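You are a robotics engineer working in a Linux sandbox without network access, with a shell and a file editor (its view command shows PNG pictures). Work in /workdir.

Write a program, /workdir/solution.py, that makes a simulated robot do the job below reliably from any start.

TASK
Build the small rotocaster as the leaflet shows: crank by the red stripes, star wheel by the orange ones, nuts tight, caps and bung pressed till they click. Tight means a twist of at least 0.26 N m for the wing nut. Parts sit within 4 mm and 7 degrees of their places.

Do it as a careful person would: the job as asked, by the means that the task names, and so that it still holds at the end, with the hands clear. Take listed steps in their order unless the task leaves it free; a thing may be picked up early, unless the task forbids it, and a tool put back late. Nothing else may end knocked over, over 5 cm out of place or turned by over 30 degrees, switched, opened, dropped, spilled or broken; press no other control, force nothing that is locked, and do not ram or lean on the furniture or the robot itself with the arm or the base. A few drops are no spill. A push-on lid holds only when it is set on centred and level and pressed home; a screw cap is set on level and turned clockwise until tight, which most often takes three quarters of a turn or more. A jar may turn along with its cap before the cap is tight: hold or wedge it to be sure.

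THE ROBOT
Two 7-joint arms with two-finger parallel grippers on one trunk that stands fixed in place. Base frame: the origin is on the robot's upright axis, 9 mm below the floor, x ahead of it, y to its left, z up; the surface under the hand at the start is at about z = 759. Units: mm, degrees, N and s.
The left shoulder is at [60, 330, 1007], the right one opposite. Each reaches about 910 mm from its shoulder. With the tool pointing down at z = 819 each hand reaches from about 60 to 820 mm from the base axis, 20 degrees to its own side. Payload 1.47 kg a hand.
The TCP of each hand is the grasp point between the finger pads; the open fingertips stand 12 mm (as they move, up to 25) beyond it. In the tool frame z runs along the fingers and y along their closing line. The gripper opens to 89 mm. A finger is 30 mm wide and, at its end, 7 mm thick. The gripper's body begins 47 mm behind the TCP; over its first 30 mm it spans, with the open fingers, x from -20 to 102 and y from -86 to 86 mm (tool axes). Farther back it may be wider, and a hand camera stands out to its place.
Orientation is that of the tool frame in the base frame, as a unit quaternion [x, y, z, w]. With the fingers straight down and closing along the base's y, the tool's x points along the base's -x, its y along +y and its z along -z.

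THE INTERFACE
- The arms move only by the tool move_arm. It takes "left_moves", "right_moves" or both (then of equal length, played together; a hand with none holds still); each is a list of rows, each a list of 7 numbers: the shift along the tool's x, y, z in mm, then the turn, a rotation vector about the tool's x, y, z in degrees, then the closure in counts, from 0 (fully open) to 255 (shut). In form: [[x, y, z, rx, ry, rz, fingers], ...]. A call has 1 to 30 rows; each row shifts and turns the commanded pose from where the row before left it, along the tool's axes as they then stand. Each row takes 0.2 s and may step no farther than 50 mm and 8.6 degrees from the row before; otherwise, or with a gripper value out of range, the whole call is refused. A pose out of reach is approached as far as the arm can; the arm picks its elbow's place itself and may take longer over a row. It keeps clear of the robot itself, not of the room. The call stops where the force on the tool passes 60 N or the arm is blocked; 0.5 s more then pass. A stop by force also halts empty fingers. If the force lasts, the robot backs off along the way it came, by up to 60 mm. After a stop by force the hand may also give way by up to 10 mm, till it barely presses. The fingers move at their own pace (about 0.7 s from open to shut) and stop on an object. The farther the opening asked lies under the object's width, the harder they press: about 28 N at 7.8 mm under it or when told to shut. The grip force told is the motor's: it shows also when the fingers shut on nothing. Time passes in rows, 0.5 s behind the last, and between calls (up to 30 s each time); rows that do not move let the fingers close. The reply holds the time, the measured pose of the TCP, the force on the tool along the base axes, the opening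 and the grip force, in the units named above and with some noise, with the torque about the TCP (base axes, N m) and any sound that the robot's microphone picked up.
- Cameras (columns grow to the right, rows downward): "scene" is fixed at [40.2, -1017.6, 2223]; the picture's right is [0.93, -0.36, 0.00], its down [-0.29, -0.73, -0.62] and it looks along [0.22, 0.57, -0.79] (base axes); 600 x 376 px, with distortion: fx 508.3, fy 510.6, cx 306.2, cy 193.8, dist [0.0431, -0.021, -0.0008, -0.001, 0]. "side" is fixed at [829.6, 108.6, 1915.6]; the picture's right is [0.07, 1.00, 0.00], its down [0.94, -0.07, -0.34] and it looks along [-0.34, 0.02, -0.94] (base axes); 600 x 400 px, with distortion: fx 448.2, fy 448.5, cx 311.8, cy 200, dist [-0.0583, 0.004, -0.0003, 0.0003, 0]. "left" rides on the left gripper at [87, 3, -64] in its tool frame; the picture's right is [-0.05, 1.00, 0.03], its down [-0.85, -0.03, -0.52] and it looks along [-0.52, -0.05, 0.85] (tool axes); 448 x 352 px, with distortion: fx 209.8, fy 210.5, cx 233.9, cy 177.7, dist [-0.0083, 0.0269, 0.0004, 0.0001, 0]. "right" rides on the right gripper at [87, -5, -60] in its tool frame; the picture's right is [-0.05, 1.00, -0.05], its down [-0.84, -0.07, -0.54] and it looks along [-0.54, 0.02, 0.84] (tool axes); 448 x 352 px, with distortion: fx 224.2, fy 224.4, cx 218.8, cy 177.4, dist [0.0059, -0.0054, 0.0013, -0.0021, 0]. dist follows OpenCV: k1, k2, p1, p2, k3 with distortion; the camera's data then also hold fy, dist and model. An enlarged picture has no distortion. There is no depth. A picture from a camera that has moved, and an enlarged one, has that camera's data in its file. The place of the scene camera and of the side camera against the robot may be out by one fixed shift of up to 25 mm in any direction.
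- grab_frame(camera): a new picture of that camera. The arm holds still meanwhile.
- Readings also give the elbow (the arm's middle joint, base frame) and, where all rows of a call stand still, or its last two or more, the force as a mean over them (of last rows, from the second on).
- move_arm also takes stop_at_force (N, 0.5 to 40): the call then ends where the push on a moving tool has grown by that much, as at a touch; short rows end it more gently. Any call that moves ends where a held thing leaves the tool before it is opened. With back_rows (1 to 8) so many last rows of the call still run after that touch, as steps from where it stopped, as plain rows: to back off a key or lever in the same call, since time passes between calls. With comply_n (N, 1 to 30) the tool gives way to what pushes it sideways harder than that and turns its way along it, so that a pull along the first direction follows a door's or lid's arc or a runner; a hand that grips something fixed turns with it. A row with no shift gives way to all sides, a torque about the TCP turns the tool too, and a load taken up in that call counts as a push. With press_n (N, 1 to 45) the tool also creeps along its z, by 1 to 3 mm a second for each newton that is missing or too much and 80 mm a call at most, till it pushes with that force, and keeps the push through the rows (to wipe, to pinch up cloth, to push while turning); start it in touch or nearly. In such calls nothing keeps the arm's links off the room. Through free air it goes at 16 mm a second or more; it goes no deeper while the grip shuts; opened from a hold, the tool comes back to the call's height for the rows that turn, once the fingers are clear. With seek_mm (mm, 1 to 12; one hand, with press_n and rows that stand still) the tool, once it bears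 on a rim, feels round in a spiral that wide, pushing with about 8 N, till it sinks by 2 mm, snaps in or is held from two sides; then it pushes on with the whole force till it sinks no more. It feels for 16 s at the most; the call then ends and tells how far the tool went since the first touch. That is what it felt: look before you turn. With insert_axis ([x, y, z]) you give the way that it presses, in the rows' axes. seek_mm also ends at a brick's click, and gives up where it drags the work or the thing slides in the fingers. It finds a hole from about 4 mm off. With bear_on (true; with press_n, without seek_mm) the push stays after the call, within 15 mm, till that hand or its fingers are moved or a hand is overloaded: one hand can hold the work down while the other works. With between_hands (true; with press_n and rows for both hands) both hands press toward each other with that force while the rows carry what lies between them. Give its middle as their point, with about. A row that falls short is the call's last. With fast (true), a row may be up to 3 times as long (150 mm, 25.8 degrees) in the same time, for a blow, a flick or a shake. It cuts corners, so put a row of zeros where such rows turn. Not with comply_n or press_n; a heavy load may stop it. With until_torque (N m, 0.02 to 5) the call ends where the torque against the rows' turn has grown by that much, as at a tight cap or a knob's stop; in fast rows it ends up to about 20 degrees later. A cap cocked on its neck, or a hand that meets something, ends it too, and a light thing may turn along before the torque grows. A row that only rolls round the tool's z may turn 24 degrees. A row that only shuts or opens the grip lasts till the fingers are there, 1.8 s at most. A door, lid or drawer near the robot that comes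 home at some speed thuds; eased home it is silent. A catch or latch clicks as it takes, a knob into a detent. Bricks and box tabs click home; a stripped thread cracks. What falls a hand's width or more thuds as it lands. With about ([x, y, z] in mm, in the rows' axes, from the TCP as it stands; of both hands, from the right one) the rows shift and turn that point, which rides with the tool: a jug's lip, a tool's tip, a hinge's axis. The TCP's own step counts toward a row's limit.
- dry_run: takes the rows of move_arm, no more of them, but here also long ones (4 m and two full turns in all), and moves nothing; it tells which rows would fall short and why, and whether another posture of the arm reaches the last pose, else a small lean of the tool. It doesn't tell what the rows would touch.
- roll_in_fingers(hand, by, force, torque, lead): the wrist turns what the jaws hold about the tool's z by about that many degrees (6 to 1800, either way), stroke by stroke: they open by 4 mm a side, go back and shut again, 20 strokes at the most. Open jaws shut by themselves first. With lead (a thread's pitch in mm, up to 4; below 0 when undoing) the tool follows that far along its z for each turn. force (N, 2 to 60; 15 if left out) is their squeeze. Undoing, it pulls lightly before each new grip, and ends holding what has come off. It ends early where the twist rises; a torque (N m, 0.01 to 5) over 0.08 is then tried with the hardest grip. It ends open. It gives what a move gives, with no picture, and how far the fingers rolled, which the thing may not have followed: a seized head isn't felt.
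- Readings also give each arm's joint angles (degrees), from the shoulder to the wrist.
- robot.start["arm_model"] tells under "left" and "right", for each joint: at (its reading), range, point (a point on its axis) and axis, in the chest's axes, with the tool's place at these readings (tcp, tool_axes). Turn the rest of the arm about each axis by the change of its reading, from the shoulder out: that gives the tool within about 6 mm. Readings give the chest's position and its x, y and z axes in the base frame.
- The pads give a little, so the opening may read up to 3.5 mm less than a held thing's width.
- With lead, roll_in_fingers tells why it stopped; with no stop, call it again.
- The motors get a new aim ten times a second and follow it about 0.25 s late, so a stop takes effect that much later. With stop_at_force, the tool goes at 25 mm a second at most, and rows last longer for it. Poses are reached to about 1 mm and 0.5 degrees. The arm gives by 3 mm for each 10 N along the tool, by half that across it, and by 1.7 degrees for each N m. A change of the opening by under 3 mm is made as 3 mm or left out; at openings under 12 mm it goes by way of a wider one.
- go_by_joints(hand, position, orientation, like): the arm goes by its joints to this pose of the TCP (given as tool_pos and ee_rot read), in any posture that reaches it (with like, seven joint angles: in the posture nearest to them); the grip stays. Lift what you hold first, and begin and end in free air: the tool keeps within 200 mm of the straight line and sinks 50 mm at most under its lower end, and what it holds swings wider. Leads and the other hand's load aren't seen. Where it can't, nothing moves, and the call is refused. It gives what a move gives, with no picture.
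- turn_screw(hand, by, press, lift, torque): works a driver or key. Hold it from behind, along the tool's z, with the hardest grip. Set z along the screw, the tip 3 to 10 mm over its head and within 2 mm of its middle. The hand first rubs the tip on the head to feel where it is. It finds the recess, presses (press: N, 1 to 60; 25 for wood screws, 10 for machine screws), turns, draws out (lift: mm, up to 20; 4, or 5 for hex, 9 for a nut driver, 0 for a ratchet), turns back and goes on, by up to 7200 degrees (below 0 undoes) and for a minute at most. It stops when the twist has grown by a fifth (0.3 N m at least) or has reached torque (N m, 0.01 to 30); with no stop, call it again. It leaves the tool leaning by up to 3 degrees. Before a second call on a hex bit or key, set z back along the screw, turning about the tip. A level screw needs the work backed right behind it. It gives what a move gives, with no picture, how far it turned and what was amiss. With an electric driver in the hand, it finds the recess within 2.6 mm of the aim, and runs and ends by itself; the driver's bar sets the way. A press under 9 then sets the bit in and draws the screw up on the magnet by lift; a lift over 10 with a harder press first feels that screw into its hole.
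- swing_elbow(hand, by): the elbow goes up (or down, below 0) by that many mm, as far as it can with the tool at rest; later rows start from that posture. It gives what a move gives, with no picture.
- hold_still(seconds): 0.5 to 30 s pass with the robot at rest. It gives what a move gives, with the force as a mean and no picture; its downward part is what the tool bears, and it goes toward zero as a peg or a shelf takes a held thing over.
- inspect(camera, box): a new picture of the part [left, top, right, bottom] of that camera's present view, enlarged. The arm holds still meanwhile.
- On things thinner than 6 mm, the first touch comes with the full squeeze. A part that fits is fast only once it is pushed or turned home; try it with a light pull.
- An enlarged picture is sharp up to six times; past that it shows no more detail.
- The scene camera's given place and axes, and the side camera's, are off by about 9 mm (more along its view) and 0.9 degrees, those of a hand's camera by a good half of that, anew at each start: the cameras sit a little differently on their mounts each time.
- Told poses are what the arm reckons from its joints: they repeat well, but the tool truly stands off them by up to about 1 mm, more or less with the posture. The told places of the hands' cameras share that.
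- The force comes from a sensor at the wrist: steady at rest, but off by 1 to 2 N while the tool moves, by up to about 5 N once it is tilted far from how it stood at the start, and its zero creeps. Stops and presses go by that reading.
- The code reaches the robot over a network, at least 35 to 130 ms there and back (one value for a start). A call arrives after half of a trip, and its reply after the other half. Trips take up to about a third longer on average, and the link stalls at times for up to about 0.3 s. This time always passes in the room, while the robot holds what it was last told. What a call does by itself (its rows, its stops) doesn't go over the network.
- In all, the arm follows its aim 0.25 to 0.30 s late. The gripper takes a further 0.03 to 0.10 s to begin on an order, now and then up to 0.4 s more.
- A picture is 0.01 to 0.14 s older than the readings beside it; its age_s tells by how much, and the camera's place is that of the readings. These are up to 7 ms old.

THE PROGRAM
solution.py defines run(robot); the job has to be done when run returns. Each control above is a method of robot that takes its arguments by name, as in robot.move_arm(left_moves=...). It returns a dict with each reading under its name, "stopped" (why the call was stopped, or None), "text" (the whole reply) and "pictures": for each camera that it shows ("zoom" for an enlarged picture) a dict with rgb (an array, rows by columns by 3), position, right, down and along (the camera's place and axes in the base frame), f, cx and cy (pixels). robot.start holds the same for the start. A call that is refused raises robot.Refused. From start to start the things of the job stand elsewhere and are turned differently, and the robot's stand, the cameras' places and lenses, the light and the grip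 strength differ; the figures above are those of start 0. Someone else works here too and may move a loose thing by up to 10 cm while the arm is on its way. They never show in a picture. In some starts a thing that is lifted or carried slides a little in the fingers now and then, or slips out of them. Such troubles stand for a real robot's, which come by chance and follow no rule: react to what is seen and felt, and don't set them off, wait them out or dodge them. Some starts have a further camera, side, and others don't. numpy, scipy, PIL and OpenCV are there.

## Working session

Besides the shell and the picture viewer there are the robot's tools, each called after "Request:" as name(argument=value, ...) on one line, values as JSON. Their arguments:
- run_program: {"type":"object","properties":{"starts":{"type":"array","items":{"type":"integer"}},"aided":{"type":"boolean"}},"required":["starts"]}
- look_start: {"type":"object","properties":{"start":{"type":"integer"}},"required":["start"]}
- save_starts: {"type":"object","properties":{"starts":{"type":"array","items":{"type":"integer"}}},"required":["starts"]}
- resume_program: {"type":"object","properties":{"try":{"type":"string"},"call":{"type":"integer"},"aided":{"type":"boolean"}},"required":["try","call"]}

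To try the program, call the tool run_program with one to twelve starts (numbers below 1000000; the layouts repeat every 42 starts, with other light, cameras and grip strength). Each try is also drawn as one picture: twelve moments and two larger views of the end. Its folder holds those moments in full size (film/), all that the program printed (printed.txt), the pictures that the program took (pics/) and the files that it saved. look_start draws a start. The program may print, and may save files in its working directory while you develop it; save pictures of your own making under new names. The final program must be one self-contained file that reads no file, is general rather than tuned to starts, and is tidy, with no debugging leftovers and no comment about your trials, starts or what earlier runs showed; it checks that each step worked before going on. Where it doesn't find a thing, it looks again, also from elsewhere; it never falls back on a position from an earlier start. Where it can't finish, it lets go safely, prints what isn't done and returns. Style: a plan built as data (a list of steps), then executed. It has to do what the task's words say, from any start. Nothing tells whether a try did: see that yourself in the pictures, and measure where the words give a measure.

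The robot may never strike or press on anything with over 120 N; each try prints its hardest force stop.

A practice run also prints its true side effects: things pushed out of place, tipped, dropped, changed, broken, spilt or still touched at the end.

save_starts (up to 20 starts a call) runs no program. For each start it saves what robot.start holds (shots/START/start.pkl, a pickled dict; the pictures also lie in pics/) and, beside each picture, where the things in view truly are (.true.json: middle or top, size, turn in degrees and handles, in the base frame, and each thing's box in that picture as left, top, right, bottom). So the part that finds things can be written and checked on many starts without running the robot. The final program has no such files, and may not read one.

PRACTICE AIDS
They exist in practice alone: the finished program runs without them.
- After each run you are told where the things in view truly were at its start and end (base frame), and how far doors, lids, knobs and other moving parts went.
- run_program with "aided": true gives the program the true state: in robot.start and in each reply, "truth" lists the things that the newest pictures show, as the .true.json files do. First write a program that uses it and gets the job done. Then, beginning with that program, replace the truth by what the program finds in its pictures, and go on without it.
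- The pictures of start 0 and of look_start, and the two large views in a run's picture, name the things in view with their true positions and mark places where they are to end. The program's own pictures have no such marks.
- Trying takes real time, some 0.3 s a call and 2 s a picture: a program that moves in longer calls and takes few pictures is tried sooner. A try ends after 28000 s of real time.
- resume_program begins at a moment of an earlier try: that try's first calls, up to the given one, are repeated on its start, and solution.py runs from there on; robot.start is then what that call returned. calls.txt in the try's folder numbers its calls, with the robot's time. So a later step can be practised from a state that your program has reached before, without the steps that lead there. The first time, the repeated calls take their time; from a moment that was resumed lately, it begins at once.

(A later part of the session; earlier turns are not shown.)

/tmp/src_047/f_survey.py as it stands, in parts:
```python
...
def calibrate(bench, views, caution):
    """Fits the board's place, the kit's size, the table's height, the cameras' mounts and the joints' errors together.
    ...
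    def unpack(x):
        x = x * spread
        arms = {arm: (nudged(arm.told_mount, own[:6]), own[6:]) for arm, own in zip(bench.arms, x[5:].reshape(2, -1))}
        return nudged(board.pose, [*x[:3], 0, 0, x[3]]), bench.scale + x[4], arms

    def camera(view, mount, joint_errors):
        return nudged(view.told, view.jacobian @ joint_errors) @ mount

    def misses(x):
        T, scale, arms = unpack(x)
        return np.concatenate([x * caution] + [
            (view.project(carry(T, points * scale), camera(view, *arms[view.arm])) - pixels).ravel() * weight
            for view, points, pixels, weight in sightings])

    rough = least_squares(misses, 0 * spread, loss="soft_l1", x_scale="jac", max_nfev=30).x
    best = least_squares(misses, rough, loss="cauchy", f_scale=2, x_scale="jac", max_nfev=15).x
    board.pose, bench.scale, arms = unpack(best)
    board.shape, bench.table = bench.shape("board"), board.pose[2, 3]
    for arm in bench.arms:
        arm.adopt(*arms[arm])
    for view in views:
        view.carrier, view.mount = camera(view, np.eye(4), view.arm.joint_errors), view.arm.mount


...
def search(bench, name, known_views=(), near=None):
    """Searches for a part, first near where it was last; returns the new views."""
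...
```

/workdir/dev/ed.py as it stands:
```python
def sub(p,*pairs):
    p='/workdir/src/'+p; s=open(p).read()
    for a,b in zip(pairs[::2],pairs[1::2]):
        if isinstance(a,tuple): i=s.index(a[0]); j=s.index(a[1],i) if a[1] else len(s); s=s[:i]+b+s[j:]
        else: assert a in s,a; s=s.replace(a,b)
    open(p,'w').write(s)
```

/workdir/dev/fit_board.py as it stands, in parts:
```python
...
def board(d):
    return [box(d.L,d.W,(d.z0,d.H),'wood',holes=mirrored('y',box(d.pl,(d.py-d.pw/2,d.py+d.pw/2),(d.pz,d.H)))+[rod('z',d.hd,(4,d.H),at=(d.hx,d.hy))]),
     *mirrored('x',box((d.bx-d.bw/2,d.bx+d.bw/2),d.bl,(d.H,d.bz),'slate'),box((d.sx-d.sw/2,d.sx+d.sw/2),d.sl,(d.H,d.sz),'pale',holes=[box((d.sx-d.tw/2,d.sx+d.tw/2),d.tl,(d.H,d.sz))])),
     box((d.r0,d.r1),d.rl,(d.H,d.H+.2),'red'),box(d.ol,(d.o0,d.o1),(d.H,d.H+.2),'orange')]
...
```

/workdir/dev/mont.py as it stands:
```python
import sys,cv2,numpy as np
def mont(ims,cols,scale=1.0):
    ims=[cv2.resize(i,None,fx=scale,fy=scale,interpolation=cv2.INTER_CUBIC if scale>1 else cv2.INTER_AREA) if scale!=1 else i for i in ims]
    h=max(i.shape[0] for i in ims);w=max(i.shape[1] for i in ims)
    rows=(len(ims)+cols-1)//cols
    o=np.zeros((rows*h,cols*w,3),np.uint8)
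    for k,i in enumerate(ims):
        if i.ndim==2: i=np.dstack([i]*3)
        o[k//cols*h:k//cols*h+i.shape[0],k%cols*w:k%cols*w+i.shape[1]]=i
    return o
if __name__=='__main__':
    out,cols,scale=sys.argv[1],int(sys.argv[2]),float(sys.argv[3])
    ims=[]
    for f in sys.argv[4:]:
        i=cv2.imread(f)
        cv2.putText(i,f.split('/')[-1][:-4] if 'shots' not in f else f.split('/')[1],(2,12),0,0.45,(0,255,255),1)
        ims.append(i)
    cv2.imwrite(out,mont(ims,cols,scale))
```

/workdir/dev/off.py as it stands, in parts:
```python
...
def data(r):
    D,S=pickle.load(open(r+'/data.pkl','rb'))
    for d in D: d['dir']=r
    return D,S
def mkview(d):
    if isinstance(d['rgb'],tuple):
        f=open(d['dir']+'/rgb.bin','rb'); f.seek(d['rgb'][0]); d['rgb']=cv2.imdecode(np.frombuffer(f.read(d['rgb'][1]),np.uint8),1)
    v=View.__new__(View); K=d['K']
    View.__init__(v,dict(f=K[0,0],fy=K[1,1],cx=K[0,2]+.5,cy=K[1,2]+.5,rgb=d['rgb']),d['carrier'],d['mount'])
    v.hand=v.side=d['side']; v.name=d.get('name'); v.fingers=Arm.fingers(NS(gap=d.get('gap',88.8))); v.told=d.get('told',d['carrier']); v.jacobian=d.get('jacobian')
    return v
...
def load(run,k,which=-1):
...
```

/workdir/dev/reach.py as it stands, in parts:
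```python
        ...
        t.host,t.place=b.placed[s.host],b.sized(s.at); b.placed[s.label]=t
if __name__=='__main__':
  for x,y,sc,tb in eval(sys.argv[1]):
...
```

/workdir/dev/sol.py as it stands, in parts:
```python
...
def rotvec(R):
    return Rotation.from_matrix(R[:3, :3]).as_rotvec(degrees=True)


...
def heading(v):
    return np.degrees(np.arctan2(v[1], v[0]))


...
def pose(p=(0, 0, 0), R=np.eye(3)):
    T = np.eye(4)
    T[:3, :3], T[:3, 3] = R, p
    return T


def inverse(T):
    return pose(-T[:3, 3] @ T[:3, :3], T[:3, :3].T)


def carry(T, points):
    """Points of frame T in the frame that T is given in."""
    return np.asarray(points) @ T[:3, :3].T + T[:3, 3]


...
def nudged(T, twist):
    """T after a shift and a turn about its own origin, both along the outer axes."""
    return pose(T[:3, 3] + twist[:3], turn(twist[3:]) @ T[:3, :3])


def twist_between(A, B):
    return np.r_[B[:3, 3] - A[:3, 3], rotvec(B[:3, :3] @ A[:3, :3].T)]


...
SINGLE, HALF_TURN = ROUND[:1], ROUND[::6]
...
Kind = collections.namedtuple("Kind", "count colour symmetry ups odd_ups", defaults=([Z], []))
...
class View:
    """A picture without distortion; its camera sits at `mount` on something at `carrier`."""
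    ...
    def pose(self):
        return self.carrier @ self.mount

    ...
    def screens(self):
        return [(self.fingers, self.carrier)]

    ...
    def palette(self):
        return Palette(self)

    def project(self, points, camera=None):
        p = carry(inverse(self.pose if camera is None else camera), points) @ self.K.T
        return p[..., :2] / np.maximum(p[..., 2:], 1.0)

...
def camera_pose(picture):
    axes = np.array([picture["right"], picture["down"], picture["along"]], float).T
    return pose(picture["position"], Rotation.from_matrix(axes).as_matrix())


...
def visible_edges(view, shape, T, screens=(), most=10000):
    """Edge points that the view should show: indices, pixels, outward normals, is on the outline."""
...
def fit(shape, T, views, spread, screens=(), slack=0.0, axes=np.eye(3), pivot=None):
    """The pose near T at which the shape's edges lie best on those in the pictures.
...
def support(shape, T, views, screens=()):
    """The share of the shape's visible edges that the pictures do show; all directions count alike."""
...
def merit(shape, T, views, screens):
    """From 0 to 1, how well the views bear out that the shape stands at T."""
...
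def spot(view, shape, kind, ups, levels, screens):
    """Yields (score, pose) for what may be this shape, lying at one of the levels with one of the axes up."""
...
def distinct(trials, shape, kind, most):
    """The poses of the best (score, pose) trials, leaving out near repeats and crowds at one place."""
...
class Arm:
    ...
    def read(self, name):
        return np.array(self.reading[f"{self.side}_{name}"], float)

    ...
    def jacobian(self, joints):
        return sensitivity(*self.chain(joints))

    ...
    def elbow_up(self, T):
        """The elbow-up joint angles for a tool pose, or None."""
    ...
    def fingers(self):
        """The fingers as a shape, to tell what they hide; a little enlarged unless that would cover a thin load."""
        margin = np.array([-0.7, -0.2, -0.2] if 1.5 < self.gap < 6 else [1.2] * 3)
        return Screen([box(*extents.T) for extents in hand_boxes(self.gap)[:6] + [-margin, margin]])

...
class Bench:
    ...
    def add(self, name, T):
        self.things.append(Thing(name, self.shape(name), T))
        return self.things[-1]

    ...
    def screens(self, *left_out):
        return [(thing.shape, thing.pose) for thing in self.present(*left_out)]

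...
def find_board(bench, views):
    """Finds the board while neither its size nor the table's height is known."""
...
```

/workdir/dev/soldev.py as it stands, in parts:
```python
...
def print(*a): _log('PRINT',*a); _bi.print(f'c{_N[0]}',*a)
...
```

```bash
cd /workdir && cat src/d_arm.py | sed -n 1,215p; cat dev/off.py; cat runs/047_start34/pics/017_left.json
```

```text
# ---------------------------------------------------------------------------
# An arm with its gripper and camera
# ---------------------------------------------------------------------------

FULL_GAP = 88.8
GIVE = 0.5  # mm that the arm yields for each newton
MOST_PRESS = 45  # N; a harder push has to be made by going deeper
DOWN = np.diag([1.0, -1.0, -1.0])
WRIST = -247 * Z  # in the tool frame


class Trouble(Exception):
    """Something didn't work out; the step is looked at afresh."""


def tool_axes(yaw, lean=(0, 0, 0)):
    """Fingers down with the camera toward `yaw`, then leaning by a rotation vector."""
    return turn(lean) @ turn(Z * yaw) @ DOWN


def yaw_of(T):
    """The yaw that the tool would have if it were set upright."""
    return heading(turn(unit(np.cross(Z, T[:3, 2])) * angle(-Z, T[:3, 2])) @ T[:3, 0])


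def tip_reach(gap):
    """How far the fingertips stand beyond the TCP; the fingers swing on links."""
    return np.sqrt(55 ** 2 - ((gap - 18) / 2) ** 2) - 29.9


@functools.lru_cache(maxsize=None)
def hand_boxes(gap):
    """The hand as (low corner, high corner) boxes in the tool frame; the first four are the fingers."""
    tip, half = tip_reach(gap), gap / 2
    finger = np.array([[(-16, half, tip - 42), (16, half + 7, tip)],
                       [(-8.5, half, tip - 46), (8.5, half + 13.5, tip - 8)],
                       [(-14, half + 1, tip - 75), (14, half + 26, tip - 41)],
                       [(-14, half + 1, tip - 85), (14, half + 38, tip - 49)],
                       [(-8, half + 1, tip - 95), (8, min(half + 51, 86), tip - 57)]])
    other = (finger * [1, -1, 1])
    fingers = np.stack([finger, np.sort(other, axis=1)], 1).reshape(-1, 2, 3)
    body = [[(-24, -52, -80), (24, 52, -47)], [(-40, -52, -160), (40, 52, -80)],
            [(-60, -17, -127), (-30, 17, -76)], [(70, -22, -108), (112, 22, -64)],
            [(35, -8, -130), (80, 8, -88)], [(-46, -46, -290), (46, 46, -160)]]
    return np.vstack([fingers, body])


def box_corners(boxes):
    picks = np.array(list(itertools.product((0, 1), repeat=3)))
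    return boxes[:, picks, [0, 1, 2]].reshape(-1, 3)


def box_distance(boxes, points):
    """The least distance between any of the boxes and any of the points."""
    if not len(points):
        return np.inf
    apart = np.maximum(np.maximum(boxes[:, None, 0] - points, points - boxes[:, None, 1]), 0)
    return np.sqrt(np.einsum("bpj,bpj->bp", apart, apart).min())


def sensitivity(tool, pivots, axes):
    """How the tool shifts and turns for a degree about each of the axes."""
    return np.c_[np.radians(np.cross(axes, tool[:3, 3] - pivots)), axes].T


class Arm:
    def __init__(self, robot, side):
        self.robot, self.side, self.reading = robot, side, robot.start
        self.outward = 1 if side == "left" else -1
        model = robot.start["arm_model"][side]
        chest = pose(robot.start["chest position"], np.array(robot.start["chest axes"]).T)
        self.zero, self.limits = np.array(model["at"]), np.array(model["range"])
        self.pivots, self.axes = carry(chest, model["point"]), unit(model["axis"]) @ chest[:3, :3].T
        self.zero_tool = chest @ pose(model["tcp"], np.array(model["tool_axes"]).T)
        self.shoulder, self.joint_errors = self.pivots[0], np.zeros(7)
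        self.lens = View(robot.start["pictures"][side], self.tool)
        self.told_mount = self.mount = self.lens.mount
        self.table_tints = [(-0.12, 0.15, 4.5)]
        self.aim, self.doubt, self.closure = self.tool, 1.0, 0
        self.parking = pose((280, self.outward * 680, 1120), tool_axes(self.outward * 57))
        self.load, self.hold, self.held_gap = None, None, 0.0
        self.idle_force, self.idle_twist, self.heard = np.zeros(3), 0.0, ""

    @property
    def told_tool(self):
        return pose(self.read("tool_pos"), Rotation.from_quat(self.read("ee_rot")).as_matrix())

    @property
    def tool(self):
        return nudged(self.told_tool, self.jacobian(self.read("joint angles")) @ self.joint_errors)

    @property
    def gap(self):
        return float(self.read("finger_gap"))

    @property
    def force(self):
        return self.read("contact_force") - self.idle_force

    @property
    def twist(self):
        """The torque against a clockwise turn, as seen from above."""
        return self.read("moment")[2] - self.idle_twist

    @property
    def wanted_gap(self):
        return FULL_GAP * (1 - self.closure / 255)

    def read(self, name):
        return np.array(self.reading[f"{self.side}_{name}"], float)

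    # Kinematics

    def chain(self, joints):
        """The tool's pose and each joint's pivot and axis at these joint angles."""
        R, p, pivots, axes = np.eye(3), np.zeros(3), [], []
        for pivot, axis, by in zip(self.pivots, self.axes, joints - self.zero):
            pivots.append(R @ pivot + p)
            axes.append(R @ axis)
            R = R @ turn(axis * by)
            p = pivots[-1] - R @ pivot
        return pose(p, R) @ self.zero_tool, np.array(pivots), np.array(axes)

    def jacobian(self, joints):
        return sensitivity(*self.chain(joints))

    def solve(self, T, joints):
        """Joint angles near the given ones that put the tool at T, or None."""
        weights = np.array([1, 1, 1, 4, 4, 4])
        for _ in range(30):
            tool, pivots, axes = self.chain(joints)
            error = twist_between(tool, T) * weights
            if np.abs(error).max() < 0.5:
                return joints
            J = sensitivity(tool, pivots, axes) * weights[:, None]
            step = J.T @ np.linalg.solve(J @ J.T + 0.02 * np.eye(6), error)
            joints = joints + step / max(1, np.abs(step).max() / 20)
        return None

    def adopt(self, mount, joint_errors):
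        """Goes by this calibration from now on."""
        self.mount, self.joint_errors = mount, joint_errors
        self.aim, self.doubt = self.tool, 1.0

    def bearing(self, T):
        return heading(T[:3, 3] - self.shoulder)

    def elbow_up(self, T):
        """The elbow-up joint angles for a tool pose, or None."""
        wrist = carry(T, WRIST) - self.shoulder
        if np.linalg.norm(wrist) > 720:
            return None
        bearing = heading(wrist)
        roll = wrap(yaw_of(T) - bearing)
        joints = self.solve(T, np.array([-self.outward * bearing, 10, 0, 105, 0, 65, self.outward * roll]))
        return None if joints is None else np.r_[joints[:6], wrap(joints[6])]

    def posture(self, T):
        """The joint angles for a tool pose, or None if it is out of easy reach."""
        joints = self.elbow_up(T)
        return joints if joints is not None and self.slack(joints) > 0 else None

    def forearm(self, T):
        """Points from the elbow to the wrist, with the tool at T; at the end of its reach the arm is straight."""
        joints = self.elbow_up(T)
        ends = (self.shoulder, carry(T, WRIST)) if joints is None else self.chain(joints)[1][3:5]
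        return np.linspace(*ends, 9)

    def slack(self, joints):
        """About how many degrees the joints keep from their ends, from odd postures, and from the other arm."""
        ends = np.minimum(joints - self.limits[:, 0], self.limits[:, 1] - joints)
        from_other_arm = np.linalg.norm((self.chain(joints)[1] - self.shoulder * [1, -1, 1])[:, :2], axis=1).min()
        return min(ends.min() - 4, ends[6] - 12, joints[1] + 66, 62 - abs(joints[2]), joints[3] - 40, 140 - joints[5],
                   (from_other_arm - 270) / 3)

    def within_reach(self, T):
        """T, drawn toward the shoulder or pushed off it as far as the wrist needs."""
        wrist = carry(T, WRIST) - self.shoulder
        out, farthest = np.hypot(*wrist[:2]), np.sqrt(max(655 ** 2 - wrist[2] ** 2, 250 ** 2))
        if not 210 < out < farthest and self.posture(T) is None:
            return shifted(T, unit(wrist * [1, 1, 0]) * (np.clip(out, 210, farthest) - out))
        return T

    def way_to(self, T):
        """The tool's poses while the joints turn evenly from where they are to their elbow-up angles for T."""
        now, then = self.read("joint angles"), self.elbow_up(T)
        if then is None:
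            raise Trouble(f"the {self.side} arm can't reach that far")
        steps = int((np.abs(then - now) / [3, 3, 3, 3, 6, 6, 7.5]).max()) + 2
        return [self.aim, *[self.chain(joints)[0] for joints in np.linspace(now, then, steps)[1:-1]], T]

    # Moving

    def rows(self, path, stride):
        """Rows of move_arm that lead from the commanded pose through the poses of the path."""
        rows, here = [], self.aim
        for T in path:
            shift, by = T[:3, 3] - here[:3, 3], rotvec(inverse(here) @ T)
            n = int(np.ceil(max(np.linalg.norm(shift) / stride, np.linalg.norm(by) / 8.4) - 1e-6))
            if np.abs([*shift, *by[:2]]).max() < 1e-6:
                shift, by, n = 0 * shift, by * Z, int(np.ceil(abs(by[2]) / 23))
            rows += [[*shift / n @ here[:3, :3] @ turn(by * i / n), *by / n] for i in range(n)]
            here = T
        return rows

    def set_gap(self, gap):
        """The opening that the fingers take from the next move on."""
        self.closure = int(np.clip(round(255 * (1 - gap / FULL_GAP)), 0, 255))

    def call(self, control, **arguments):
        try:
            reply = getattr(self.robot, control)(**arguments)
        except self.robot.Refused as refusal:
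            raise Trouble(f"the {self.side} arm refused: {refusal}") from refusal
        self.heard += reply.get("heard") or ""
import sys; sys.path.insert(0,'/workdir/dev')
from soldev import *
import soldev as sd
from builtins import print
sd._log=lambda *a:None
import sol
for _n in ("sight","fit_in_hand","host_in","examine","candidates"): globals()[_n]=getattr(sol,_n)
from mont import mont
import pickle,json,glob,time
np.set_printoptions(precision=2,suppress=True,linewidth=170)
NAMES={'caster base board':'board','frame rest':'rest','striker peg':'peg','lower mould half':'lower mould','upper mould half':'upper mould','clamp batten':'batten','black bearing cap':'black cap','blue bearing cap':'blue cap'}
def data(r):
    D,S=pickle.load(open(r+'/data.pkl','rb'))
    for d in D: d['dir']=r
    return D,S
def mkview(d):
    if isinstance(d['rgb'],tuple):
        f=open(d['dir']+'/rgb.bin','rb'); f.seek(d['rgb'][0]); d['rgb']=cv2.imdecode(np.frombuffer(f.read(d['rgb'][1]),np.uint8),1)
    v=View.__new__(View); K=d['K']
    View.__init__(v,dict(f=K[0,0],fy=K[1,1],cx=K[0,2]+.5,cy=K[1,2]+.5,rgb=d['rgb']),d['carrier'],d['mount'])
    v.hand=v.side=d['side']; v.name=d.get('name'); v.fingers=Arm.fingers(NS(gap=d.get('gap',88.8))); v.told=d.get('told',d['carrier']); v.jacobian=d.get('jacobian')
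    return v
def truth(k):
    out=[]
    for f in sorted(glob.glob(f'/workdir/shots/{k}/pics/*.true.json')):
        for t in json.load(open(f))['things']:
            if not any(t['centre']==u['centre'] for u in out): t['name']=NAMES.get(t['name'],t['name']); out.append(t)
    return out
def overlay(v,items,k=1,screens=None):
    im=cv2.resize(v.rgb.clip(0,255).astype(np.uint8)[...,::-1],None,fx=k,fy=k,interpolation=cv2.INTER_CUBIC)
    for sh,T in items:
        i,px,n,o=visible_edges(v,sh,T,[x for x in items if x[1] is not T] if screens is None else screens)
        for p,oo in zip((px+.5)*k-.5,o): im[int(round(p[1])),int(round(p[0]))]=(0,255,0) if oo else (255,255,0)
    return im[::-1,::-1].copy()
def views(k,run='008'):
    D,s,z=pickle.load(open(f'/workdir/runs/{run}_start{k}/cal.pkl','rb')); V=[]
    for d in D:
        v=mkview(d); v.mount=d['cal']; v.hand=v.side; V.append(v)
    return V,s,z
from types import SimpleNamespace as NS
def fakebench(k): return Bench(NS(start=pickle.load(open(f'/workdir/shots/{k}/start.pkl','rb'))))
def compare(b,k):
    tr=truth(k); o=[]
    for t in b.things:
        e=min([np.linalg.norm((t.middle-u['centre'])[:2]) for u in tr if u['name']==t.name],default=-1)
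        o.append(f"{t.name[:7]}:{getattr(t,'score',0):.2f}/{e:.0f}".replace('0.','.').replace('/-1',''))
    print(k,round(b.scale,3),round(b.table,1),missing(b),' '.join(o))
def load(run,k,which=-1):
    r=f'/workdir/runs/{run:03d}_start{k}'; D,S=data(r); f=Bench(NS(start=pickle.load(open(r+'/start.pkl','rb'))))
    s=[s for s in S if s['label']==which][0] if isinstance(which,str) else S[which] if which<30 else [s for s in S if s['call']==which][-1]
    b=sd._thaw(s,f)
    class L(list):
        def __getitem__(self,i):
            if isinstance(i,slice): return [self[j] for j in range(len(D))[i]]
            v=mkview(D[i]); v.arm=b.arms[v.side=='right']; v.mount=v.arm.mount; v.gap=D[i]['gap']; v.d=D[i]; return v
    return b,L(D)
{"position": [601.0, 126.2, 1189.5], "right": [-0.932, 0.3575, -0.06], "down": [0.359, 0.9332, -0.0146], "along": [0.0508, -0.0352, -0.9981], "f": 230.1, "cx": 216.6, "cy": 175.1, "fy": 230.0, "dist": [-0.0631, -0.0006, 0.0003, 0.0007, 0], "model": "radial", "age_s": 0.082}
```

```bash
cd /workdir && cat src/cc_spotting.py
```

```text
# ---------------------------------------------------------------------------
# Spotting things by their colours
# ---------------------------------------------------------------------------

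# As logarithms of ratios to the blue table: redness, blueness, their spread, least and most brightness.
COLOURS = {
    "table": (0, 0, 0.045, -0.45, 0.2), "blue": (-0.27, 0.3, 0.13, -1.3, 0.4),
    "green": (-0.38, -0.54, 0.18, -1.2, 0.6), "red": (0.9, -0.2, 0.18, -1, 0.5),
    "orange": (0.62, -0.8, 0.17, -0.7, 0.7), "brown": (0.55, -0.53, 0.14, -1, 0.2),
    "ochre": (0.33, -0.92, 0.2, -0.8, 0.8), "yellow": (0.22, -1.1, 0.2, -0.8, 0.8),
    "wood": (0.24, -0.58, 0.15, -0.5, 0.8), "pale": (0.18, -0.32, 0.11, -0.3, 1.1),
    "white": (0.13, -0.2, 0.08, -0.1, 1.2), "paper": (0.17, -0.27, 0.14, -0.3, 1.2),
    "slate": (0.12, -0.19, 0.07, -0.6, 0.1), "black": (0.1, -0.14, 0.08, -2, -0.35),
    "steel": (0.1, -0.13, 0.09, 0.25, 1.5)}
RIVALS = {"table": [], "orange": ["wood"], "brown": ["wood"], "yellow": ["wood"]}


def tints(rgb, table_tints):
    """Each pixel's redness, blueness and brightness against the table's, here or else in earlier pictures."""
    logs = np.log(cv2.GaussianBlur(rgb, (0, 0), 0.7) + 8)
    tint = np.dstack([logs[..., 0] - logs[..., 1], logs[..., 2] - logs[..., 1], logs.mean(-1)])
    blueness = tint[..., 1] - tint[..., 0]
    table = (blueness > 0.1) & (blueness < 0.55) & (tint[..., 2] > 3.9)
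    for _ in range(2):
        if table.mean() < 0.1:
            return tint - np.median(table_tints, axis=0)
        table_tint = np.median(tint[table], axis=0)
        table = (np.abs(tint - table_tint) < [0.06, 0.06, 0.5]).all(-1)
    table_tints.append(table_tint)
    tint -= table_tint
    coarse = cv2.resize(np.dstack([tint * table[..., None], table]), None, None, 0.125, 0.125, cv2.INTER_AREA)
    local = cv2.resize(cv2.GaussianBlur(coarse, (0, 0), 5), table.shape[::-1])
    return tint - local[..., :3] / (local[..., 3:] + 0.02)


class Palette(dict):
    """For each colour, how much every pixel of a view looks like it rather than like the table."""

    def __init__(self, view):
        self.tint, self.blank = tints(view.rgb, view.arm.table_tints), view.rgb.max(-1) == 0
        self.contrast = (np.array(np.gradient(np.sqrt(view.light), axis=(0, 1))) ** 2).sum((0, 3))
        table = cv2.erode(np.uint8(cv2.blur(self["table"], (7, 7)) > 0.6), np.ones((13, 13)))
        if table.any():
            paint(table, np.argwhere(table)[:, ::-1], 1)
        self.over_table = table > 0

    def likeness(self, colour):
        red, blue, spread, dark, bright = COLOURS[colour]
        redness, blueness, brightness = self.tint.transpose(2, 0, 1)
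        beyond = (brightness - np.clip(brightness, dark, bright)) / 0.12
        if colour == "steel":  # it may mirror something dark, but glints all the same
            glint = cv2.blur(np.hypot(*np.gradient(brightness)), (3, 3))
            beyond *= np.clip((0.09 - glint) / 0.05, 0, 1)
        return np.exp(-(((redness - red) ** 2 + (blueness - blue) ** 2) / spread ** 2 + beyond ** 2) / 2)

    def __missing__(self, colour):
        own = self.likeness(colour)
        rivals = sum(self.likeness(other) for other in RIVALS.get(colour, ["table"]))
        self[colour] = (1.12 * own / (own + rivals + 0.12)).astype(np.float32)
        return self[colour]


def hull(pixels):
    return cv2.convexHull(np.rint(pixels * 8).astype(np.int32))


def paint(canvas, pixels, value):
    cv2.fillConvexPoly(canvas, hull(pixels), value, shift=3)


def covered(view, screens):
    """The pixels that show any of the screens."""
    canvas = np.zeros(view.size[::-1], np.uint8)
    for shape, T in screens:
        key = (shape, T.tobytes(), view.pose.tobytes())
        if key not in view.outlines:
            pixels = np.clip(view.project(carry(T, shape.vertices)), -5000, 5000)
            ahead = (carry(T, shape.vertices) - view.eye) @ view.pose[:3, 2] > 0
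            view.outlines[key] = [hull(pixels[span]) for span in shape.spans if ahead[span].any()]
        for outline in view.outlines[key]:
            cv2.fillConvexPoly(canvas, outline, 1, shift=3)
    return cv2.dilate(canvas, np.ones((5, 5))) > 0


def blind(view, screens):
    """The pixels in which nothing new can be seen."""
    return covered(view, [*view.screens, *screens]) | view.palette.blank


def concealed(view, shape, T, screens):
    """The pixels that are blind, or in which screens stand before the shape at T."""
    index, pixels, _, _ = visible_edges(view, shape, T, most=150)
    points, hidden = carry(T, shape.points[index]), blind(view, [])
    free = unhidden(points + 2 * unit(view.eye - points), view.eye, screens)
    if not free.all():
        rows, columns = np.nonzero(covered(view, screens) & covered(view, [(shape, T)]))
        hidden[rows, columns] |= ~free[cKDTree(pixels).query(np.c_[columns, rows])[1]]
    return hidden


class Matcher:
    """Compares drawings of a shape with the colours of a view whose pixels are `grain` mm wide."""
    BORDER, UNSEEN = 100, 0.3

    def __init__(self, view, shape, hidden, grain):
        zoom = np.clip(3 * grain / np.sqrt(shape.radius), 0.1, 1)
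        self.view, self.shape, self.zoom = view, shape, zoom
        self.colours = sorted({solid.colour for solid in shape.solids})
        maps = [view.palette[colour] for colour in self.colours]
        maps = [np.where(hidden, np.float32(self.UNSEEN), m) for m in maps + [np.max(maps, axis=0)]]
        self.maps = [np.pad(cv2.resize(m, None, None, zoom, zoom, cv2.INTER_AREA), self.BORDER,
                            constant_values=self.UNSEEN) for m in maps]

    def best(self, T, reach):
        """How well the shape can be made to match by moving it up to `reach` pixels, and its pose then."""
        points = carry(T, self.shape.vertices)
        pixels = (np.clip(self.view.project(points), -5000, 5000) + 0.5) * self.zoom - 0.5 + self.BORDER
        reach = int(reach * self.zoom)
        low = np.maximum(pixels.min(0) - 3, reach).astype(int)
        high = np.minimum(pixels.max(0) + 5, np.array(self.maps[0].shape[::-1]) - reach).astype(int)
        if (high - low < 3).any():
            return 0.0, T
        labels = np.zeros((high - low)[::-1] * 3, np.uint8)
        corners = (pixels - low) * 3 + 1
        for i in np.argsort(np.maximum.reduceat(points[:, 2], [span.start for span in self.shape.spans])):
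            paint(labels, corners[self.shape.spans[i]], self.colours.index(self.shape.solids[i].colour) + 1)
        labels = labels[1::3, 1::3]
        areas = [labels == i + 1 for i in range(len(self.colours))]
        weights = np.sqrt([area.sum() + 1e-6 for area in areas])
        areas.append((cv2.dilate(labels, np.ones((5, 5))) > 0) & (labels == 0))
        window = tuple(slice(a - reach, b + reach) for a, b in zip(low[::-1], high[::-1]))
        scores = sum(cv2.matchTemplate(m[window], np.float32(area * weight / max(area.sum(), 1)), cv2.TM_CCORR)
                     for m, area, weight in zip(self.maps, areas, [*weights / weights.sum(), -0.6]))
        _, score, _, at = cv2.minMaxLoc(scores)
        middle = carry(T, self.shape.middle)
        moved = self.view.on_level(self.view.project(middle) + (np.array(at) - reach) / self.zoom, middle[2])
        return score, shifted(T, moved - middle)


def blobs(view, colour, hidden):
    """Yields the centre, half the extent and the area, in pixels, of each patch of a colour."""
    mask = (view.palette[colour] > 0.5) & view.palette.over_table & ~hidden
    joined = cv2.morphologyEx(mask.astype(np.uint8), cv2.MORPH_CLOSE, np.ones((3, 3)))
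    _, _, stats, centres = cv2.connectedComponentsWithStats(joined)
    for i in np.argsort(-stats[1:, 4])[:6] + 1:
        yield centres[i], stats[i, 2:4].max() / 2, stats[i, 4]


def attitudes(up, symmetry, step):
    """The distinct ways, `step` degrees apart, in which a thing can lie with this axis up."""
    level = turn(X * 180) if up[2] < -0.99 else turn(unit(np.cross(up, Z)) * angle(up, Z))
    folds = sum(angle(R @ up, up) < 1 for R in symmetry)
    return [turn(Z * yaw) @ level for yaw in np.arange(0, 360 / folds if folds < 12 else 1, step)]


def explained(view, shape, T, hidden, *rivals):
    """The share of the contrast within the shape's outline, here or at rival poses, that its edges account for."""
    pixels = visible_edges(view, shape, T)[1]
    rows, columns = np.nonzero(covered(view, [(shape, U) for U in (T, *rivals)]) & ~hidden)
    if not len(rows) or not len(pixels):
        return 0.0
    near = 1.5 + shape.spacing / 2 / view.grain(carry(T, shape.middle))
    distances = cKDTree(pixels).query(np.c_[columns, rows], distance_upper_bound=near)[0]
    contrast = view.palette.contrast[rows, columns]
    return contrast @ (distances < near) / (contrast.sum() + 1e-6)


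def exposure(view, shape, T, screens):
    """From 0 to 1, how plainly the view would show the shape at T."""
    points = carry(T, shape.skin[::len(shape.skin) // 60 + 1])
    pixels = view.project(points)
    shown = view.shows(pixels) & (sample(view.rgb, pixels).max(-1) > 0)
    return (shown & unhidden(points, view.eye, [*view.screens, *screens])).mean() ** 3 if shown.mean() > 0.2 else 0.0


def merit(shape, T, views, screens):
    """From 0 to 1, how well the views bear out that the shape stands at T."""
    total, weights = 0.0, 0.1
    for view in views:
        weight = exposure(view, shape, T, screens)
        if weight > 0.01:
            hidden = concealed(view, shape, T, screens)
            colours = Matcher(view, shape, hidden, view.grain(carry(T, shape.middle))).best(T, 0)[0]
            edges = support(shape, T, [view], screens) * explained(view, shape, T, hidden)
            total, weights = total + weight * np.sqrt(max(colours, 0) * edges), weights + weight
    return total / weights


def spot(view, shape, kind, ups, levels, screens):
    """Yields (score, pose) for what may be this shape, lying at one of the levels with one of the axes up."""
    hidden = blind(view, screens)
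    marks = np.vstack([solid.vertices for solid in shape.solids if solid.colour == kind.colour])
    mark, least_area = (marks.min(0) + marks.max(0)) / 2, np.prod(np.sort(np.ptp(marks, axis=0))[1:]) / 12
    for centre, extent, area in blobs(view, kind.colour, hidden):
        grain = view.grain(view.on_level(centre, levels[0]))
        if area * grain ** 2 < least_area:
            continue
        matcher, trials = Matcher(view, shape, hidden, grain), []
        for floor, up in itertools.product(levels, ups):
            for R in attitudes(up, kind.symmetry, np.clip(800 / shape.radius, 6, 15)):
                height = floor - ((shape.vertices - mark) @ R[2]).min()
                T = pose(view.on_level(centre, height) - R @ mark, R)
                trials.append(matcher.best(T, min(extent, 60) + 0.3 * shape.radius / grain))
        least = max(0.2, max(score for score, _ in trials) - 0.15)
        yield from (trial for trial in trials if trial[0] > least)


def distinct(trials, shape, kind, most):
    """The poses of the best (score, pose) trials, leaving out near repeats and crowds at one place."""
    kept = []
    for _, T in sorted(trials, key=lambda trial: -trial[0]):
        near = [U for U in kept if np.linalg.norm(carry(T, shape.middle) - carry(U, shape.middle)) < shape.radius / 2]
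        alike = any(np.trace(U[:3, :3].T @ T[:3, :3] @ R) > 2.8 for U in near for R in kind.symmetry)
        if len(kept) < most and len(near) < 4 and not alike:
            kept.append(T)
    return kept
```

```bash
cd /workdir/dev && cat > fb.py <<'E'
from off import *
import sol
def pic_views(r,k):
    b=sol.Bench(NS(start=pickle.load(open(f'/workdir/shots/{k}/start.pkl','rb')))); V=[]
    for f in sorted(glob.glob(r+'/pics/*.json')):
        n=f.split('/')[-1]
        if n.startswith('000') or 'zoom' in n or 'true' in n: continue
        p=json.load(open(f)); p['rgb']=cv2.imread(f[:-4]+'png')[...,::-1]; arm=b.arms['right' in n]
        tool=camera_pose(p)@inverse(arm.told_mount); v=sol.View(p,tool,arm.told_mount); v.arm=arm; v.told=tool
        v.jacobian=arm.jacobian(arm.elbow_up(tool)); v.fingers=sol.Arm.fingers(NS(gap=0)); V.append(v)
        if len(V)==10: break
    return b,V
if __name__=='__main__':
    b,V=pic_views('/workdir/runs/047_start34',34)
    shape,kind=b.shape('board'),Kind(1,'red',SINGLE)
    for view in sorted(V, key=lambda view: -(view.palette["wood"] * view.palette.over_table).sum())[:4]:
        for T in distinct(spot(view, shape, kind, [Z], [b.table], []), shape, kind, 3):
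            for slack in (25, 10):
                T = fit(shape, T, [view], [slack / 2, slack / 2, slack, 0.5, 0.5, 2], slack=slack)
            print(V.index(view),merit(shape,T,[view],[]),support(shape,T,[view]),T[:3,3],heading(T[:3,0]))
    ls=sol.least_squares
    def g(f,x,**k):
        r=ls(f,x,**k); print('LS',r.cost,r.nfev,len(r.fun),r.x); return r
    sol.least_squares=g
    su=sol.support
    def h(sh,T,vs,*a):
        r=su(sh,T,vs,*a); print(' sup',V.index(vs[0]),round(r,2),T[:3,3],rotvec(T),len(visible_edges(vs[0],sh,T)[0])); return r
    sol.support=h
    print(sol.find_board(b,V),b.scale,b.table,b.placed['board'].pose[:3,3])
E
python3 fb.py
```

```text
3 0.6404325441481844 0.8490538953821768 [577.25  -0.59 720.85] -172.1724508753024
4 0.5984199890751192 0.8288780488130469 [582.29  -6.34 720.44] -172.1056270672151
 sup 3 0.85 [577.25  -0.59 720.85] [  -0.11    0.69 -172.17] 1261
 sup 4 0.83 [582.29  -6.34 720.44] [   0.02    0.76 -172.1 ] 1244
 sup 3 0.85 [578.73   7.32 750.04] [  -0.15    0.74 -172.19] 1184
 sup 4 0.83 [577.16   1.84 749.81] [  -0.03    0.85 -172.12] 1168
 sup 8 0.81 [584.36   1.34 744.57] [  -0.53   -0.19 -172.06] 1261
 sup 9 0.84 [581.13   0.97 744.51] [  -0.51   -0.18 -172.07] 1152
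LS 76.51317455741278 18 353 [ 0.21 -0.07 -3.94  0.02  0.44 -3.11 -1.24 -0.31  0.26  0.57 -0.39  0.01  0.06  0.07  0.13 -0.01  0.09  0.   -1.77 -0.22 -0.87 -0.33  0.24 -0.52 -0.1  -0.06 -0.18 -0.14
 -0.08 -0.1  -0.  ]
LS 66.69172554195038 7 353 [ 0.25 -0.07 -6.72  0.02  0.72 -5.35 -1.38  0.16  0.16  0.65 -0.36  0.05  0.06  0.11  0.13  0.03  0.09  0.   -3.85 -0.21 -0.39 -0.3   0.24 -0.48 -0.05 -0.07 -0.12 -0.14
 -0.03 -0.1  -0.  ]
True 1.0810542179113347 669.3629814808809 [588.91   4.68 669.36]
```

```bash
cd /workdir && nproc && df -h . | tail -1 && ls -d runs/04*/ | wc -l && ls runs/*/data.pkl | wc -l && ls runs/*/rgb.bin | sed 's/runs.//; s/.rgb.bin//' | tr '\n' ' '; ls shots | tr '\n' ' '; sed -n 215,330p src/d_arm.py
```

```text
2
/dev/vda        252G   18G   64G  22% /
70
169
027_start11 027_start12 027_start13 027_start14 027_start15 027_start16 027_start17 027_start18 027_start19 027_start3 028_start1 028_start12 028_start14 028_start16 028_start17 028_start18 028_start3 028_start5 029_start14 029_start17 029_start42 029_start44 029_start46 029_start48 029_start49 029_start50 029_start51 029_start52 030_start42 031_start14 031_start17 031_start42 031_start44 031_start46 031_start48 031_start49 031_start50 031_start51 031_start52 032_start43 032_start45 032_start47 032_start53 032_start54 032_start55 033_start56 033_start57 033_start58 033_start59 033_start60 033_start61 034_start100 034_start102 034_start103 034_start85 034_start87 034_start89 034_start95 034_start96 034_start97 034_start99 035_start100 036_start103 037_start20 037_start21 037_start22 037_start23 037_start24 037_start25 037_start26 037_start27 037_start28 037_start29 037_start30 037_start31 038_start31 039_start30 040_start62 040_start63 040_start64 040_start65 040_start66 040_start67 040_start68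 040_start69 040_start70 040_start71 040_start72 040_start73 041_start73 042_start115 042_start126 042_start128 042_start129 042_start130 042_start132 042_start133 042_start134 042_start135 042_start136 042_start140 042_start142 043_start67 044_start108 044_start114 044_start127 044_start131 044_start133 044_start137 044_start138 044_start139 044_start141 044_start143 044_start144 044_start145 045_start146 045_start147 045_start148 045_start149 045_start150 045_start151 045_start152 045_start153 045_start154 045_start155 045_start156 045_start157 046_start168 046_start170 046_start171 046_start172 046_start174 046_start175 046_start176 046_start177 046_start178 046_start182 0 1 10 11 12 13 14 15 16 17 18 19 2 3 34 4 5 6 7 8 9         self.heard += reply.get("heard") or ""
        return reply

    def note(self, reading):
        """Takes in the reply to a move; returns why the move was stopped, if it was."""
        self.reading = reading
        if self.load and self.gap < 0.6 * self.held_gap:
            thing, self.load, self.aim, self.doubt = self.load, None, self.tool, 9.0
            thing.pose, thing.astray = self.tool @ self.hold, True
            raise Trouble(f"the {thing.name} has slipped out of the fingers")
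        return reading["stopped"]

    def send(self, rows, **options):
        rows = [[float(v) for v in row] + [self.closure] for row in rows]
        return self.note(self.call("move_arm", **{self.side + "_moves": rows}, **options))

    def move(self, *path, stride=45, **options):
        """Goes through free air; True unless something stopped it."""
        rows = self.rows(path, stride) + [[0] * 6]
        self.doubt += (0.003 * np.linalg.norm(path[-1][:3, 3] - self.aim[:3, 3])) ** 2 + 1e-3
        self.aim = path[-1]
        if any(self.send(rows[i:i + 30], **options) for i in range(0, len(rows), 30)):
            self.aim, self.doubt = self.tool, 1.0
            return False
        miss = twist_between(self.aim, self.tool)
        arrived = np.abs(miss).max() < 2.5 or self.doubt > 5
        gain = self.doubt / (self.doubt + 0.12) if arrived else 1.0
        self.aim = nudged(self.aim, miss * np.repeat([gain, max(gain, 0.5)], 3))
        self.doubt = 0.12 * gain
        return arrived

    def settle(self, T, point, way):
        """Goes to T, and tries again while this point of the tool ends off the line along `way`."""
        for _ in range(4):
            self.move(T)
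            miss = carry(T, point) - carry(self.tool, point)
            if self.reading["stopped"] or np.linalg.norm(np.cross(miss, way)) < 0.35 and abs(miss @ way) < 2.9:
                break
            T = shifted(T, -0.4 * way)
        if self.reading["stopped"] or np.linalg.norm(miss) > 3:
            raise Trouble(f"the {self.side} hand can't get to its place")

    def tare(self):
        self.idle_force, self.idle_twist = self.read("contact_force"), self.read("moment")[2]

    def advance(self, way, distance, force, stride=4.0):
        """Goes straight on till it is pushed back with this force; True if it was."""
        n = int(np.clip(distance / stride, 1, 29)) + 1
        touched = self.send([[*way @ self.aim[:3, :3] * distance / n, 0, 0, 0]] * n, stop_at_force=force)
        gone = (self.tool - self.aim)[:3, 3] @ way if touched else distance
        self.aim = shifted(self.aim, way * gone)
        return bool(touched)

    def press(self, way, force, path=(), rest=5, **options):
        """Pushes along `way` with this force, all along the path; returns why it was stopped, if it was."""
        rows = self.rows(path, 3) + [[0] * 6] * rest
        stopped = self.send(rows, press_n=float(np.clip(force - self.idle_force @ way, 1, MOST_PRESS)),
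                            insert_axis=(way @ self.aim[:3, :3]).tolist(), **options)
        aim = path[-1] if path else self.aim
        self.aim = self.tool if stopped else shifted(aim, way * (((self.tool - aim)[:3, 3] - GIVE * self.force) @ way))
        self.doubt = 9.0
        if force > MOST_PRESS and not stopped:
            self.move(shifted(self.aim, way * (force - MOST_PRESS) * 0.3), stride=0.5)
        return stopped

    def yielded(self, way):
        """The commanded pose, moved so as to take most of the sideways strain off the hand."""
        return shifted(self.aim, 0.25 * (self.force - way * (self.force @ way)))

    def ease(self, way):
        """Stops pushing."""
        self.press(way, 1, rest=4 + int(np.linalg.norm(self.force) / 6))
        self.move(self.tool, stride=3)

    def room_to_roll(self, sense):
        """How many degrees the wrist may still roll clockwise (+1) or the other way (-1)."""
        return 158 + sense * self.outward * self.read("joint angles")[6]

    def grip(self, gap):
        """Opens or shuts the fingers; returns the opening that they reach."""
        self.set_gap(gap)
        self.send([[0] * 6] * 2)
        return self.gap

    def rejoin(self, T):
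        """Goes to T by the joints, ending elbow-up; False if there is no way."""
        joints = self.posture(T)
        T = nudged(T, -self.jacobian(joints) @ self.joint_errors)
        try:
            reading = self.call("go_by_joints", hand=self.side, position=T[:3, 3].tolist(), like=joints.tolist(),
                                orientation=Rotation.from_matrix(T[:3, :3]).as_quat().tolist())
        except Trouble:
            return False
        stopped = self.note(reading)
        self.aim, self.doubt = self.tool, 1.0
        if stopped:
            raise Trouble(f"the {self.side} arm was held up on its way")
        return True

    # Looking

    def fingers(self):
        """The fingers as a shape, to tell what they hide; a little enlarged unless that would cover a thin load."""
        margin = np.array([-0.7, -0.2, -0.2] if 1.5 < self.gap < 6 else [1.2] * 3)
        return Screen([box(*extents.T) for extents in hand_boxes(self.gap)[:6] + [-margin, margin]])

    def picture(self, window=None):
        """A picture from the hand: all of it, or the window (left, top, right, bottom) enlarged."""
        if window is None:
            picture = self.call("grab_frame", camera=self.side)["pictures"][self.side]
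        else:
            window = [int(round(v)) for v in window]
            picture = self.call("inspect", camera=self.side, box=window)["pictures"]["zoom"]
        told, jacobian = camera_pose(picture) @ inverse(self.told_mount), self.jacobian(self.read("joint angles"))
        view = View(picture, nudged(told, jacobian @ self.joint_errors), self.mount)
        view.arm, view.fingers, view.told, view.jacobian = self, self.fingers(), told, jacobian
```

```bash
cd /workdir/dev && cp sol.py solold.py && python3 - <<'E'
from ed import sub
sub('f_survey.py',("    def misses(x):","    board.pose, bench.scale, arms = unpack(best)"),'''    def misses(x, damping):
        """Large misses in the pictures are damped, since they may be strays."""
        T, scale, arms = unpack(x)
        seen = np.concatenate([
            (view.project(carry(T, points * scale), camera(view, *arms[view.arm])) - pixels).ravel() * weight
            for view, points, pixels, weight in sightings] or [[]])
        return np.r_[x * caution, seen / (1 + seen ** 2 / 4) ** damping]

    best = 0 * spread
    for damping in (0.25, 0.33):
        best = least_squares(misses, best, args=[damping], x_scale="jac", max_nfev=30).x
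''')
E
python3 build.py && python3 fb.py | tail -5 && cat > fb2.py <<'E'
from off import *
import multiprocessing as mp, sol, solold, re
def one(r):
    D,S=data(r); start=pickle.load(open(r+'/start.pkl','rb')); n=int(re.search(r'p(\d+)\]\s+BEARINGS',open(r+'/log.txt').read())[1]); out=[]
    if D[10]['name']=='wide': print(r,'second look'); return
    for m in (solold,sol):
        b=m.Bench(NS(start=start)); V=[]
        for d in D[:n]:
            v=mkview(d); v.arm=b.arms[v.side=='right']; v.mount=v.arm.told_mount; v.carrier=v.told; V.append(v)
        t=time.time(); m.find_board(b,V[:10]); first=(b.table,b.scale,b.placed['board'].pose[:2,3])
        for name,T in D[10]['things'][1:]: b.add(name,T)
        for v in V[10:]: v.mount=v.arm.mount; v.carrier=nudged(v.told,v.jacobian@v.arm.joint_errors)
        for c in (1,.25): m.calibrate(b,V,c)
        B=b.placed['board']; out.append((b,first,support(B.shape,B.pose,V[10:],b.screens(B)),time.time()-t))
    (a,fa,sa,ta),(b,fb,sb,tb)=out
    print(r.split('/')[-1],'table %.1f first old %+.1f new %+.1f xy %.1f | dz %+.2f dmount %.2f %.2f sup %.3f %.3f t %.0f %.0f'%(a.table,fa[0]-a.table,fb[0]-a.table,np.linalg.norm(fb[2]-a.placed['board'].pose[:2,3]),b.table-a.table,
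      *[max(np.abs(twist_between(p.mount,q.mount)[s]).max() for p,q in zip(a.arms,b.arms)) for s in (slice(3),slice(3,6))],sa,sb,ta,tb),flush=True)
if __name__=='__main__':
    mp.Pool(2).map(one,sorted(sum([glob.glob('/workdir/runs/'+a) for a in sys.argv[1:]],[])),1)
E
export OMP_NUM_THREADS=1 OPENBLAS_NUM_THREADS=1; timeout 570 python3 fb2.py '046*' '045*' '044*'
```

```text
LS 101.90057407201051 15 353 [ 0.15 -0.08 -1.09  0.02  0.13 -0.86 -0.98 -0.19  0.48  0.34 -0.26 -0.03  0.07  0.04  0.15 -0.05  0.11  0.    0.02 -0.2  -0.8  -0.37  0.45 -0.44 -0.16 -0.07 -0.23 -0.16
 -0.13 -0.11 -0.  ]
LS 99.7987438995537 7 353 [ 0.15 -0.08 -1.06  0.02  0.13 -0.82 -0.96 -0.17  0.49  0.31 -0.24 -0.03  0.07  0.03  0.14 -0.05  0.1   0.    0.03 -0.19 -0.78 -0.36  0.45 -0.41 -0.16 -0.07 -0.22 -0.15
 -0.13 -0.11 -0.  ]
True 0.9631252314881485 737.2246903027319 [584.68   4.12 737.22]
044_start108 table 756.8 first old -3.9 new -3.0 xy 1.0 | dz +0.03 dmount 0.09 0.01 sup 0.842 0.841 t 7 7
044_start114 table 751.7 first old +6.0 new +5.9 xy 0.5 | dz -0.02 dmount 0.02 0.00 sup 0.827 0.828 t 7 7
044_start131 table 753.6 first old +0.8 new +2.6 xy 0.7 | dz -0.44 dmount 0.42 0.07 sup 0.844 0.854 t 8 9
044_start127 table 757.3 first old +6.6 new +4.5 xy 1.9 | dz -0.30 dmount 0.15 0.03 sup 0.821 0.824 t 9 11
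044_start133 table 742.9 first old +7.6 new +4.8 xy 1.5 | dz +0.04 dmount 0.03 0.00 sup 0.850 0.850 t 8 8
044_start137 table 753.2 first old +0.7 new +0.7 xy 1.0 | dz -0.17 dmount 0.15 0.02 sup 0.836 0.838 t 9 8
044_start138 table 741.0 first old -0.3 new -0.7 xy 0.9 | dz -0.13 dmount 0.10 0.01 sup 0.826 0.827 t 9 8
044_start139 table 747.3 first old +7.3 new +8.0 xy 1.1 | dz -0.01 dmount 0.05 0.01 sup 0.819 0.819 t 12 12
044_start141 table 755.4 first old -13.1 new -6.5 xy 1.1 | dz -0.26 dmount 0.12 0.02 sup 0.810 0.811 t 10 10
044_start143 table 751.7 first old +1.6 new +1.3 xy 0.5 | dz +0.01 dmount 0.03 0.01 sup 0.833 0.833 t 10 10
044_start144 table 749.5 first old -4.1 new -3.9 xy 0.7 | dz +0.01 dmount 0.03 0.00 sup 0.837 0.837 t 9 8
044_start145 table 746.2 first old -3.4 new -3.6 xy 0.3 | dz +0.06 dmount 0.06 0.01 sup 0.870 0.870 t 9 9
045_start146 table 753.7 first old -3.5 new -4.7 xy 0.6 | dz -0.21 dmount 0.14 0.01 sup 0.805 0.803 t 11 11
045_start147 table 751.4 first old -2.1 new -1.2 xy 1.5 | dz +0.23 dmount 0.21 0.03 sup 0.831 0.822 t 8 8
045_start148 table 758.2 first old +0.3 new +2.4 xy 1.1 | dz +0.03 dmount 0.04 0.01 sup 0.844 0.844 t 9 9
045_start149 table 750.4 first old +3.2 new +3.2 xy 1.2 | dz +0.05 dmount 0.19 0.05 sup 0.868 0.867 t 10 10
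045_start150 table 756.9 first old +1.8 new +0.4 xy 0.6 | dz +0.05 dmount 0.10 0.03 sup 0.834 0.834 t 9 9
045_start151 table 758.6 first old +0.9 new +2.7 xy 0.6 | dz -0.04 dmount 0.06 0.01 sup 0.840 0.839 t 12 11
045_start152 table 740.8 first old +4.4 new +3.7 xy 0.1 | dz +0.01 dmount 0.05 0.01 sup 0.861 0.860 t 9 9
045_start153 table 756.2 first old +1.6 new +0.4 xy 0.4 | dz +0.18 dmount 0.09 0.02 sup 0.844 0.842 t 11 11
045_start154 table 758.6 first old -5.1 new -1.2 xy 2.5 | dz -0.11 dmount 1.63 0.27 sup 0.790 0.824 t 10 10
045_start155 table 747.4 first old +2.9 new +3.1 xy 1.0 | dz +0.10 dmount 0.12 0.02 sup 0.834 0.831 t 10 10
045_start156 table 751.4 first old +0.8 new +1.4 xy 1.1 | dz +0.12 dmount 0.11 0.02 sup 0.839 0.838 t 10 10
045_start157 table 746.0 first old +8.4 new +8.0 xy 1.0 | dz -0.06 dmount 0.06 0.01 sup 0.841 0.840 t 11 10
046_start168 table 759.6 first old -12.5 new -12.9 xy 1.3 | dz -0.56 dmount 0.56 0.17 sup 0.817 0.809 t 9 9
046_start171 table 743.3 first old +5.5 new +5.3 xy 0.8 | dz +0.08 dmount 0.09 0.07 sup 0.851 0.850 t 9 9
046_start170 table 742.7 first old +6.5 new +2.6 xy 0.3 | dz +0.00 dmount 0.01 0.01 sup 0.840 0.840 t 10 10
046_start172 table 755.1 first old +0.7 new +3.1 xy 1.0 | dz +0.03 dmount 0.03 0.01 sup 0.844 0.845 t 8 7
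046_start174 table 751.0 first old +2.0 new +1.2 xy 1.9 | dz +0.11 dmount 0.14 0.05 sup 0.855 0.853 t 9 9
046_start175 table 742.6 first old +2.4 new +3.0 xy 0.6 | dz +0.08 dmount 0.08 0.02 sup 0.843 0.845 t 9 9
046_start176 table 753.7 first old -2.4 new +0.4 xy 0.5 | dz -0.03 dmount 0.04 0.01 sup 0.853 0.852 t 8 8
046_start178 table 742.3 first old +2.8 new +2.8 xy 1.2 | dz -0.09 dmount 0.06 0.02 sup 0.860 0.859 t 8 7
046_start177 table 755.2 first old +5.8 new +4.9 xy 0.2 | dz -0.21 dmount 0.09 0.02 sup 0.840 0.839 t 8 8
046_start182 table 746.7 first old +1.4 new +4.7 xy 1.0 | dz +0.01 dmount 0.06 0.02 sup 0.840 0.840 t 6 5
```

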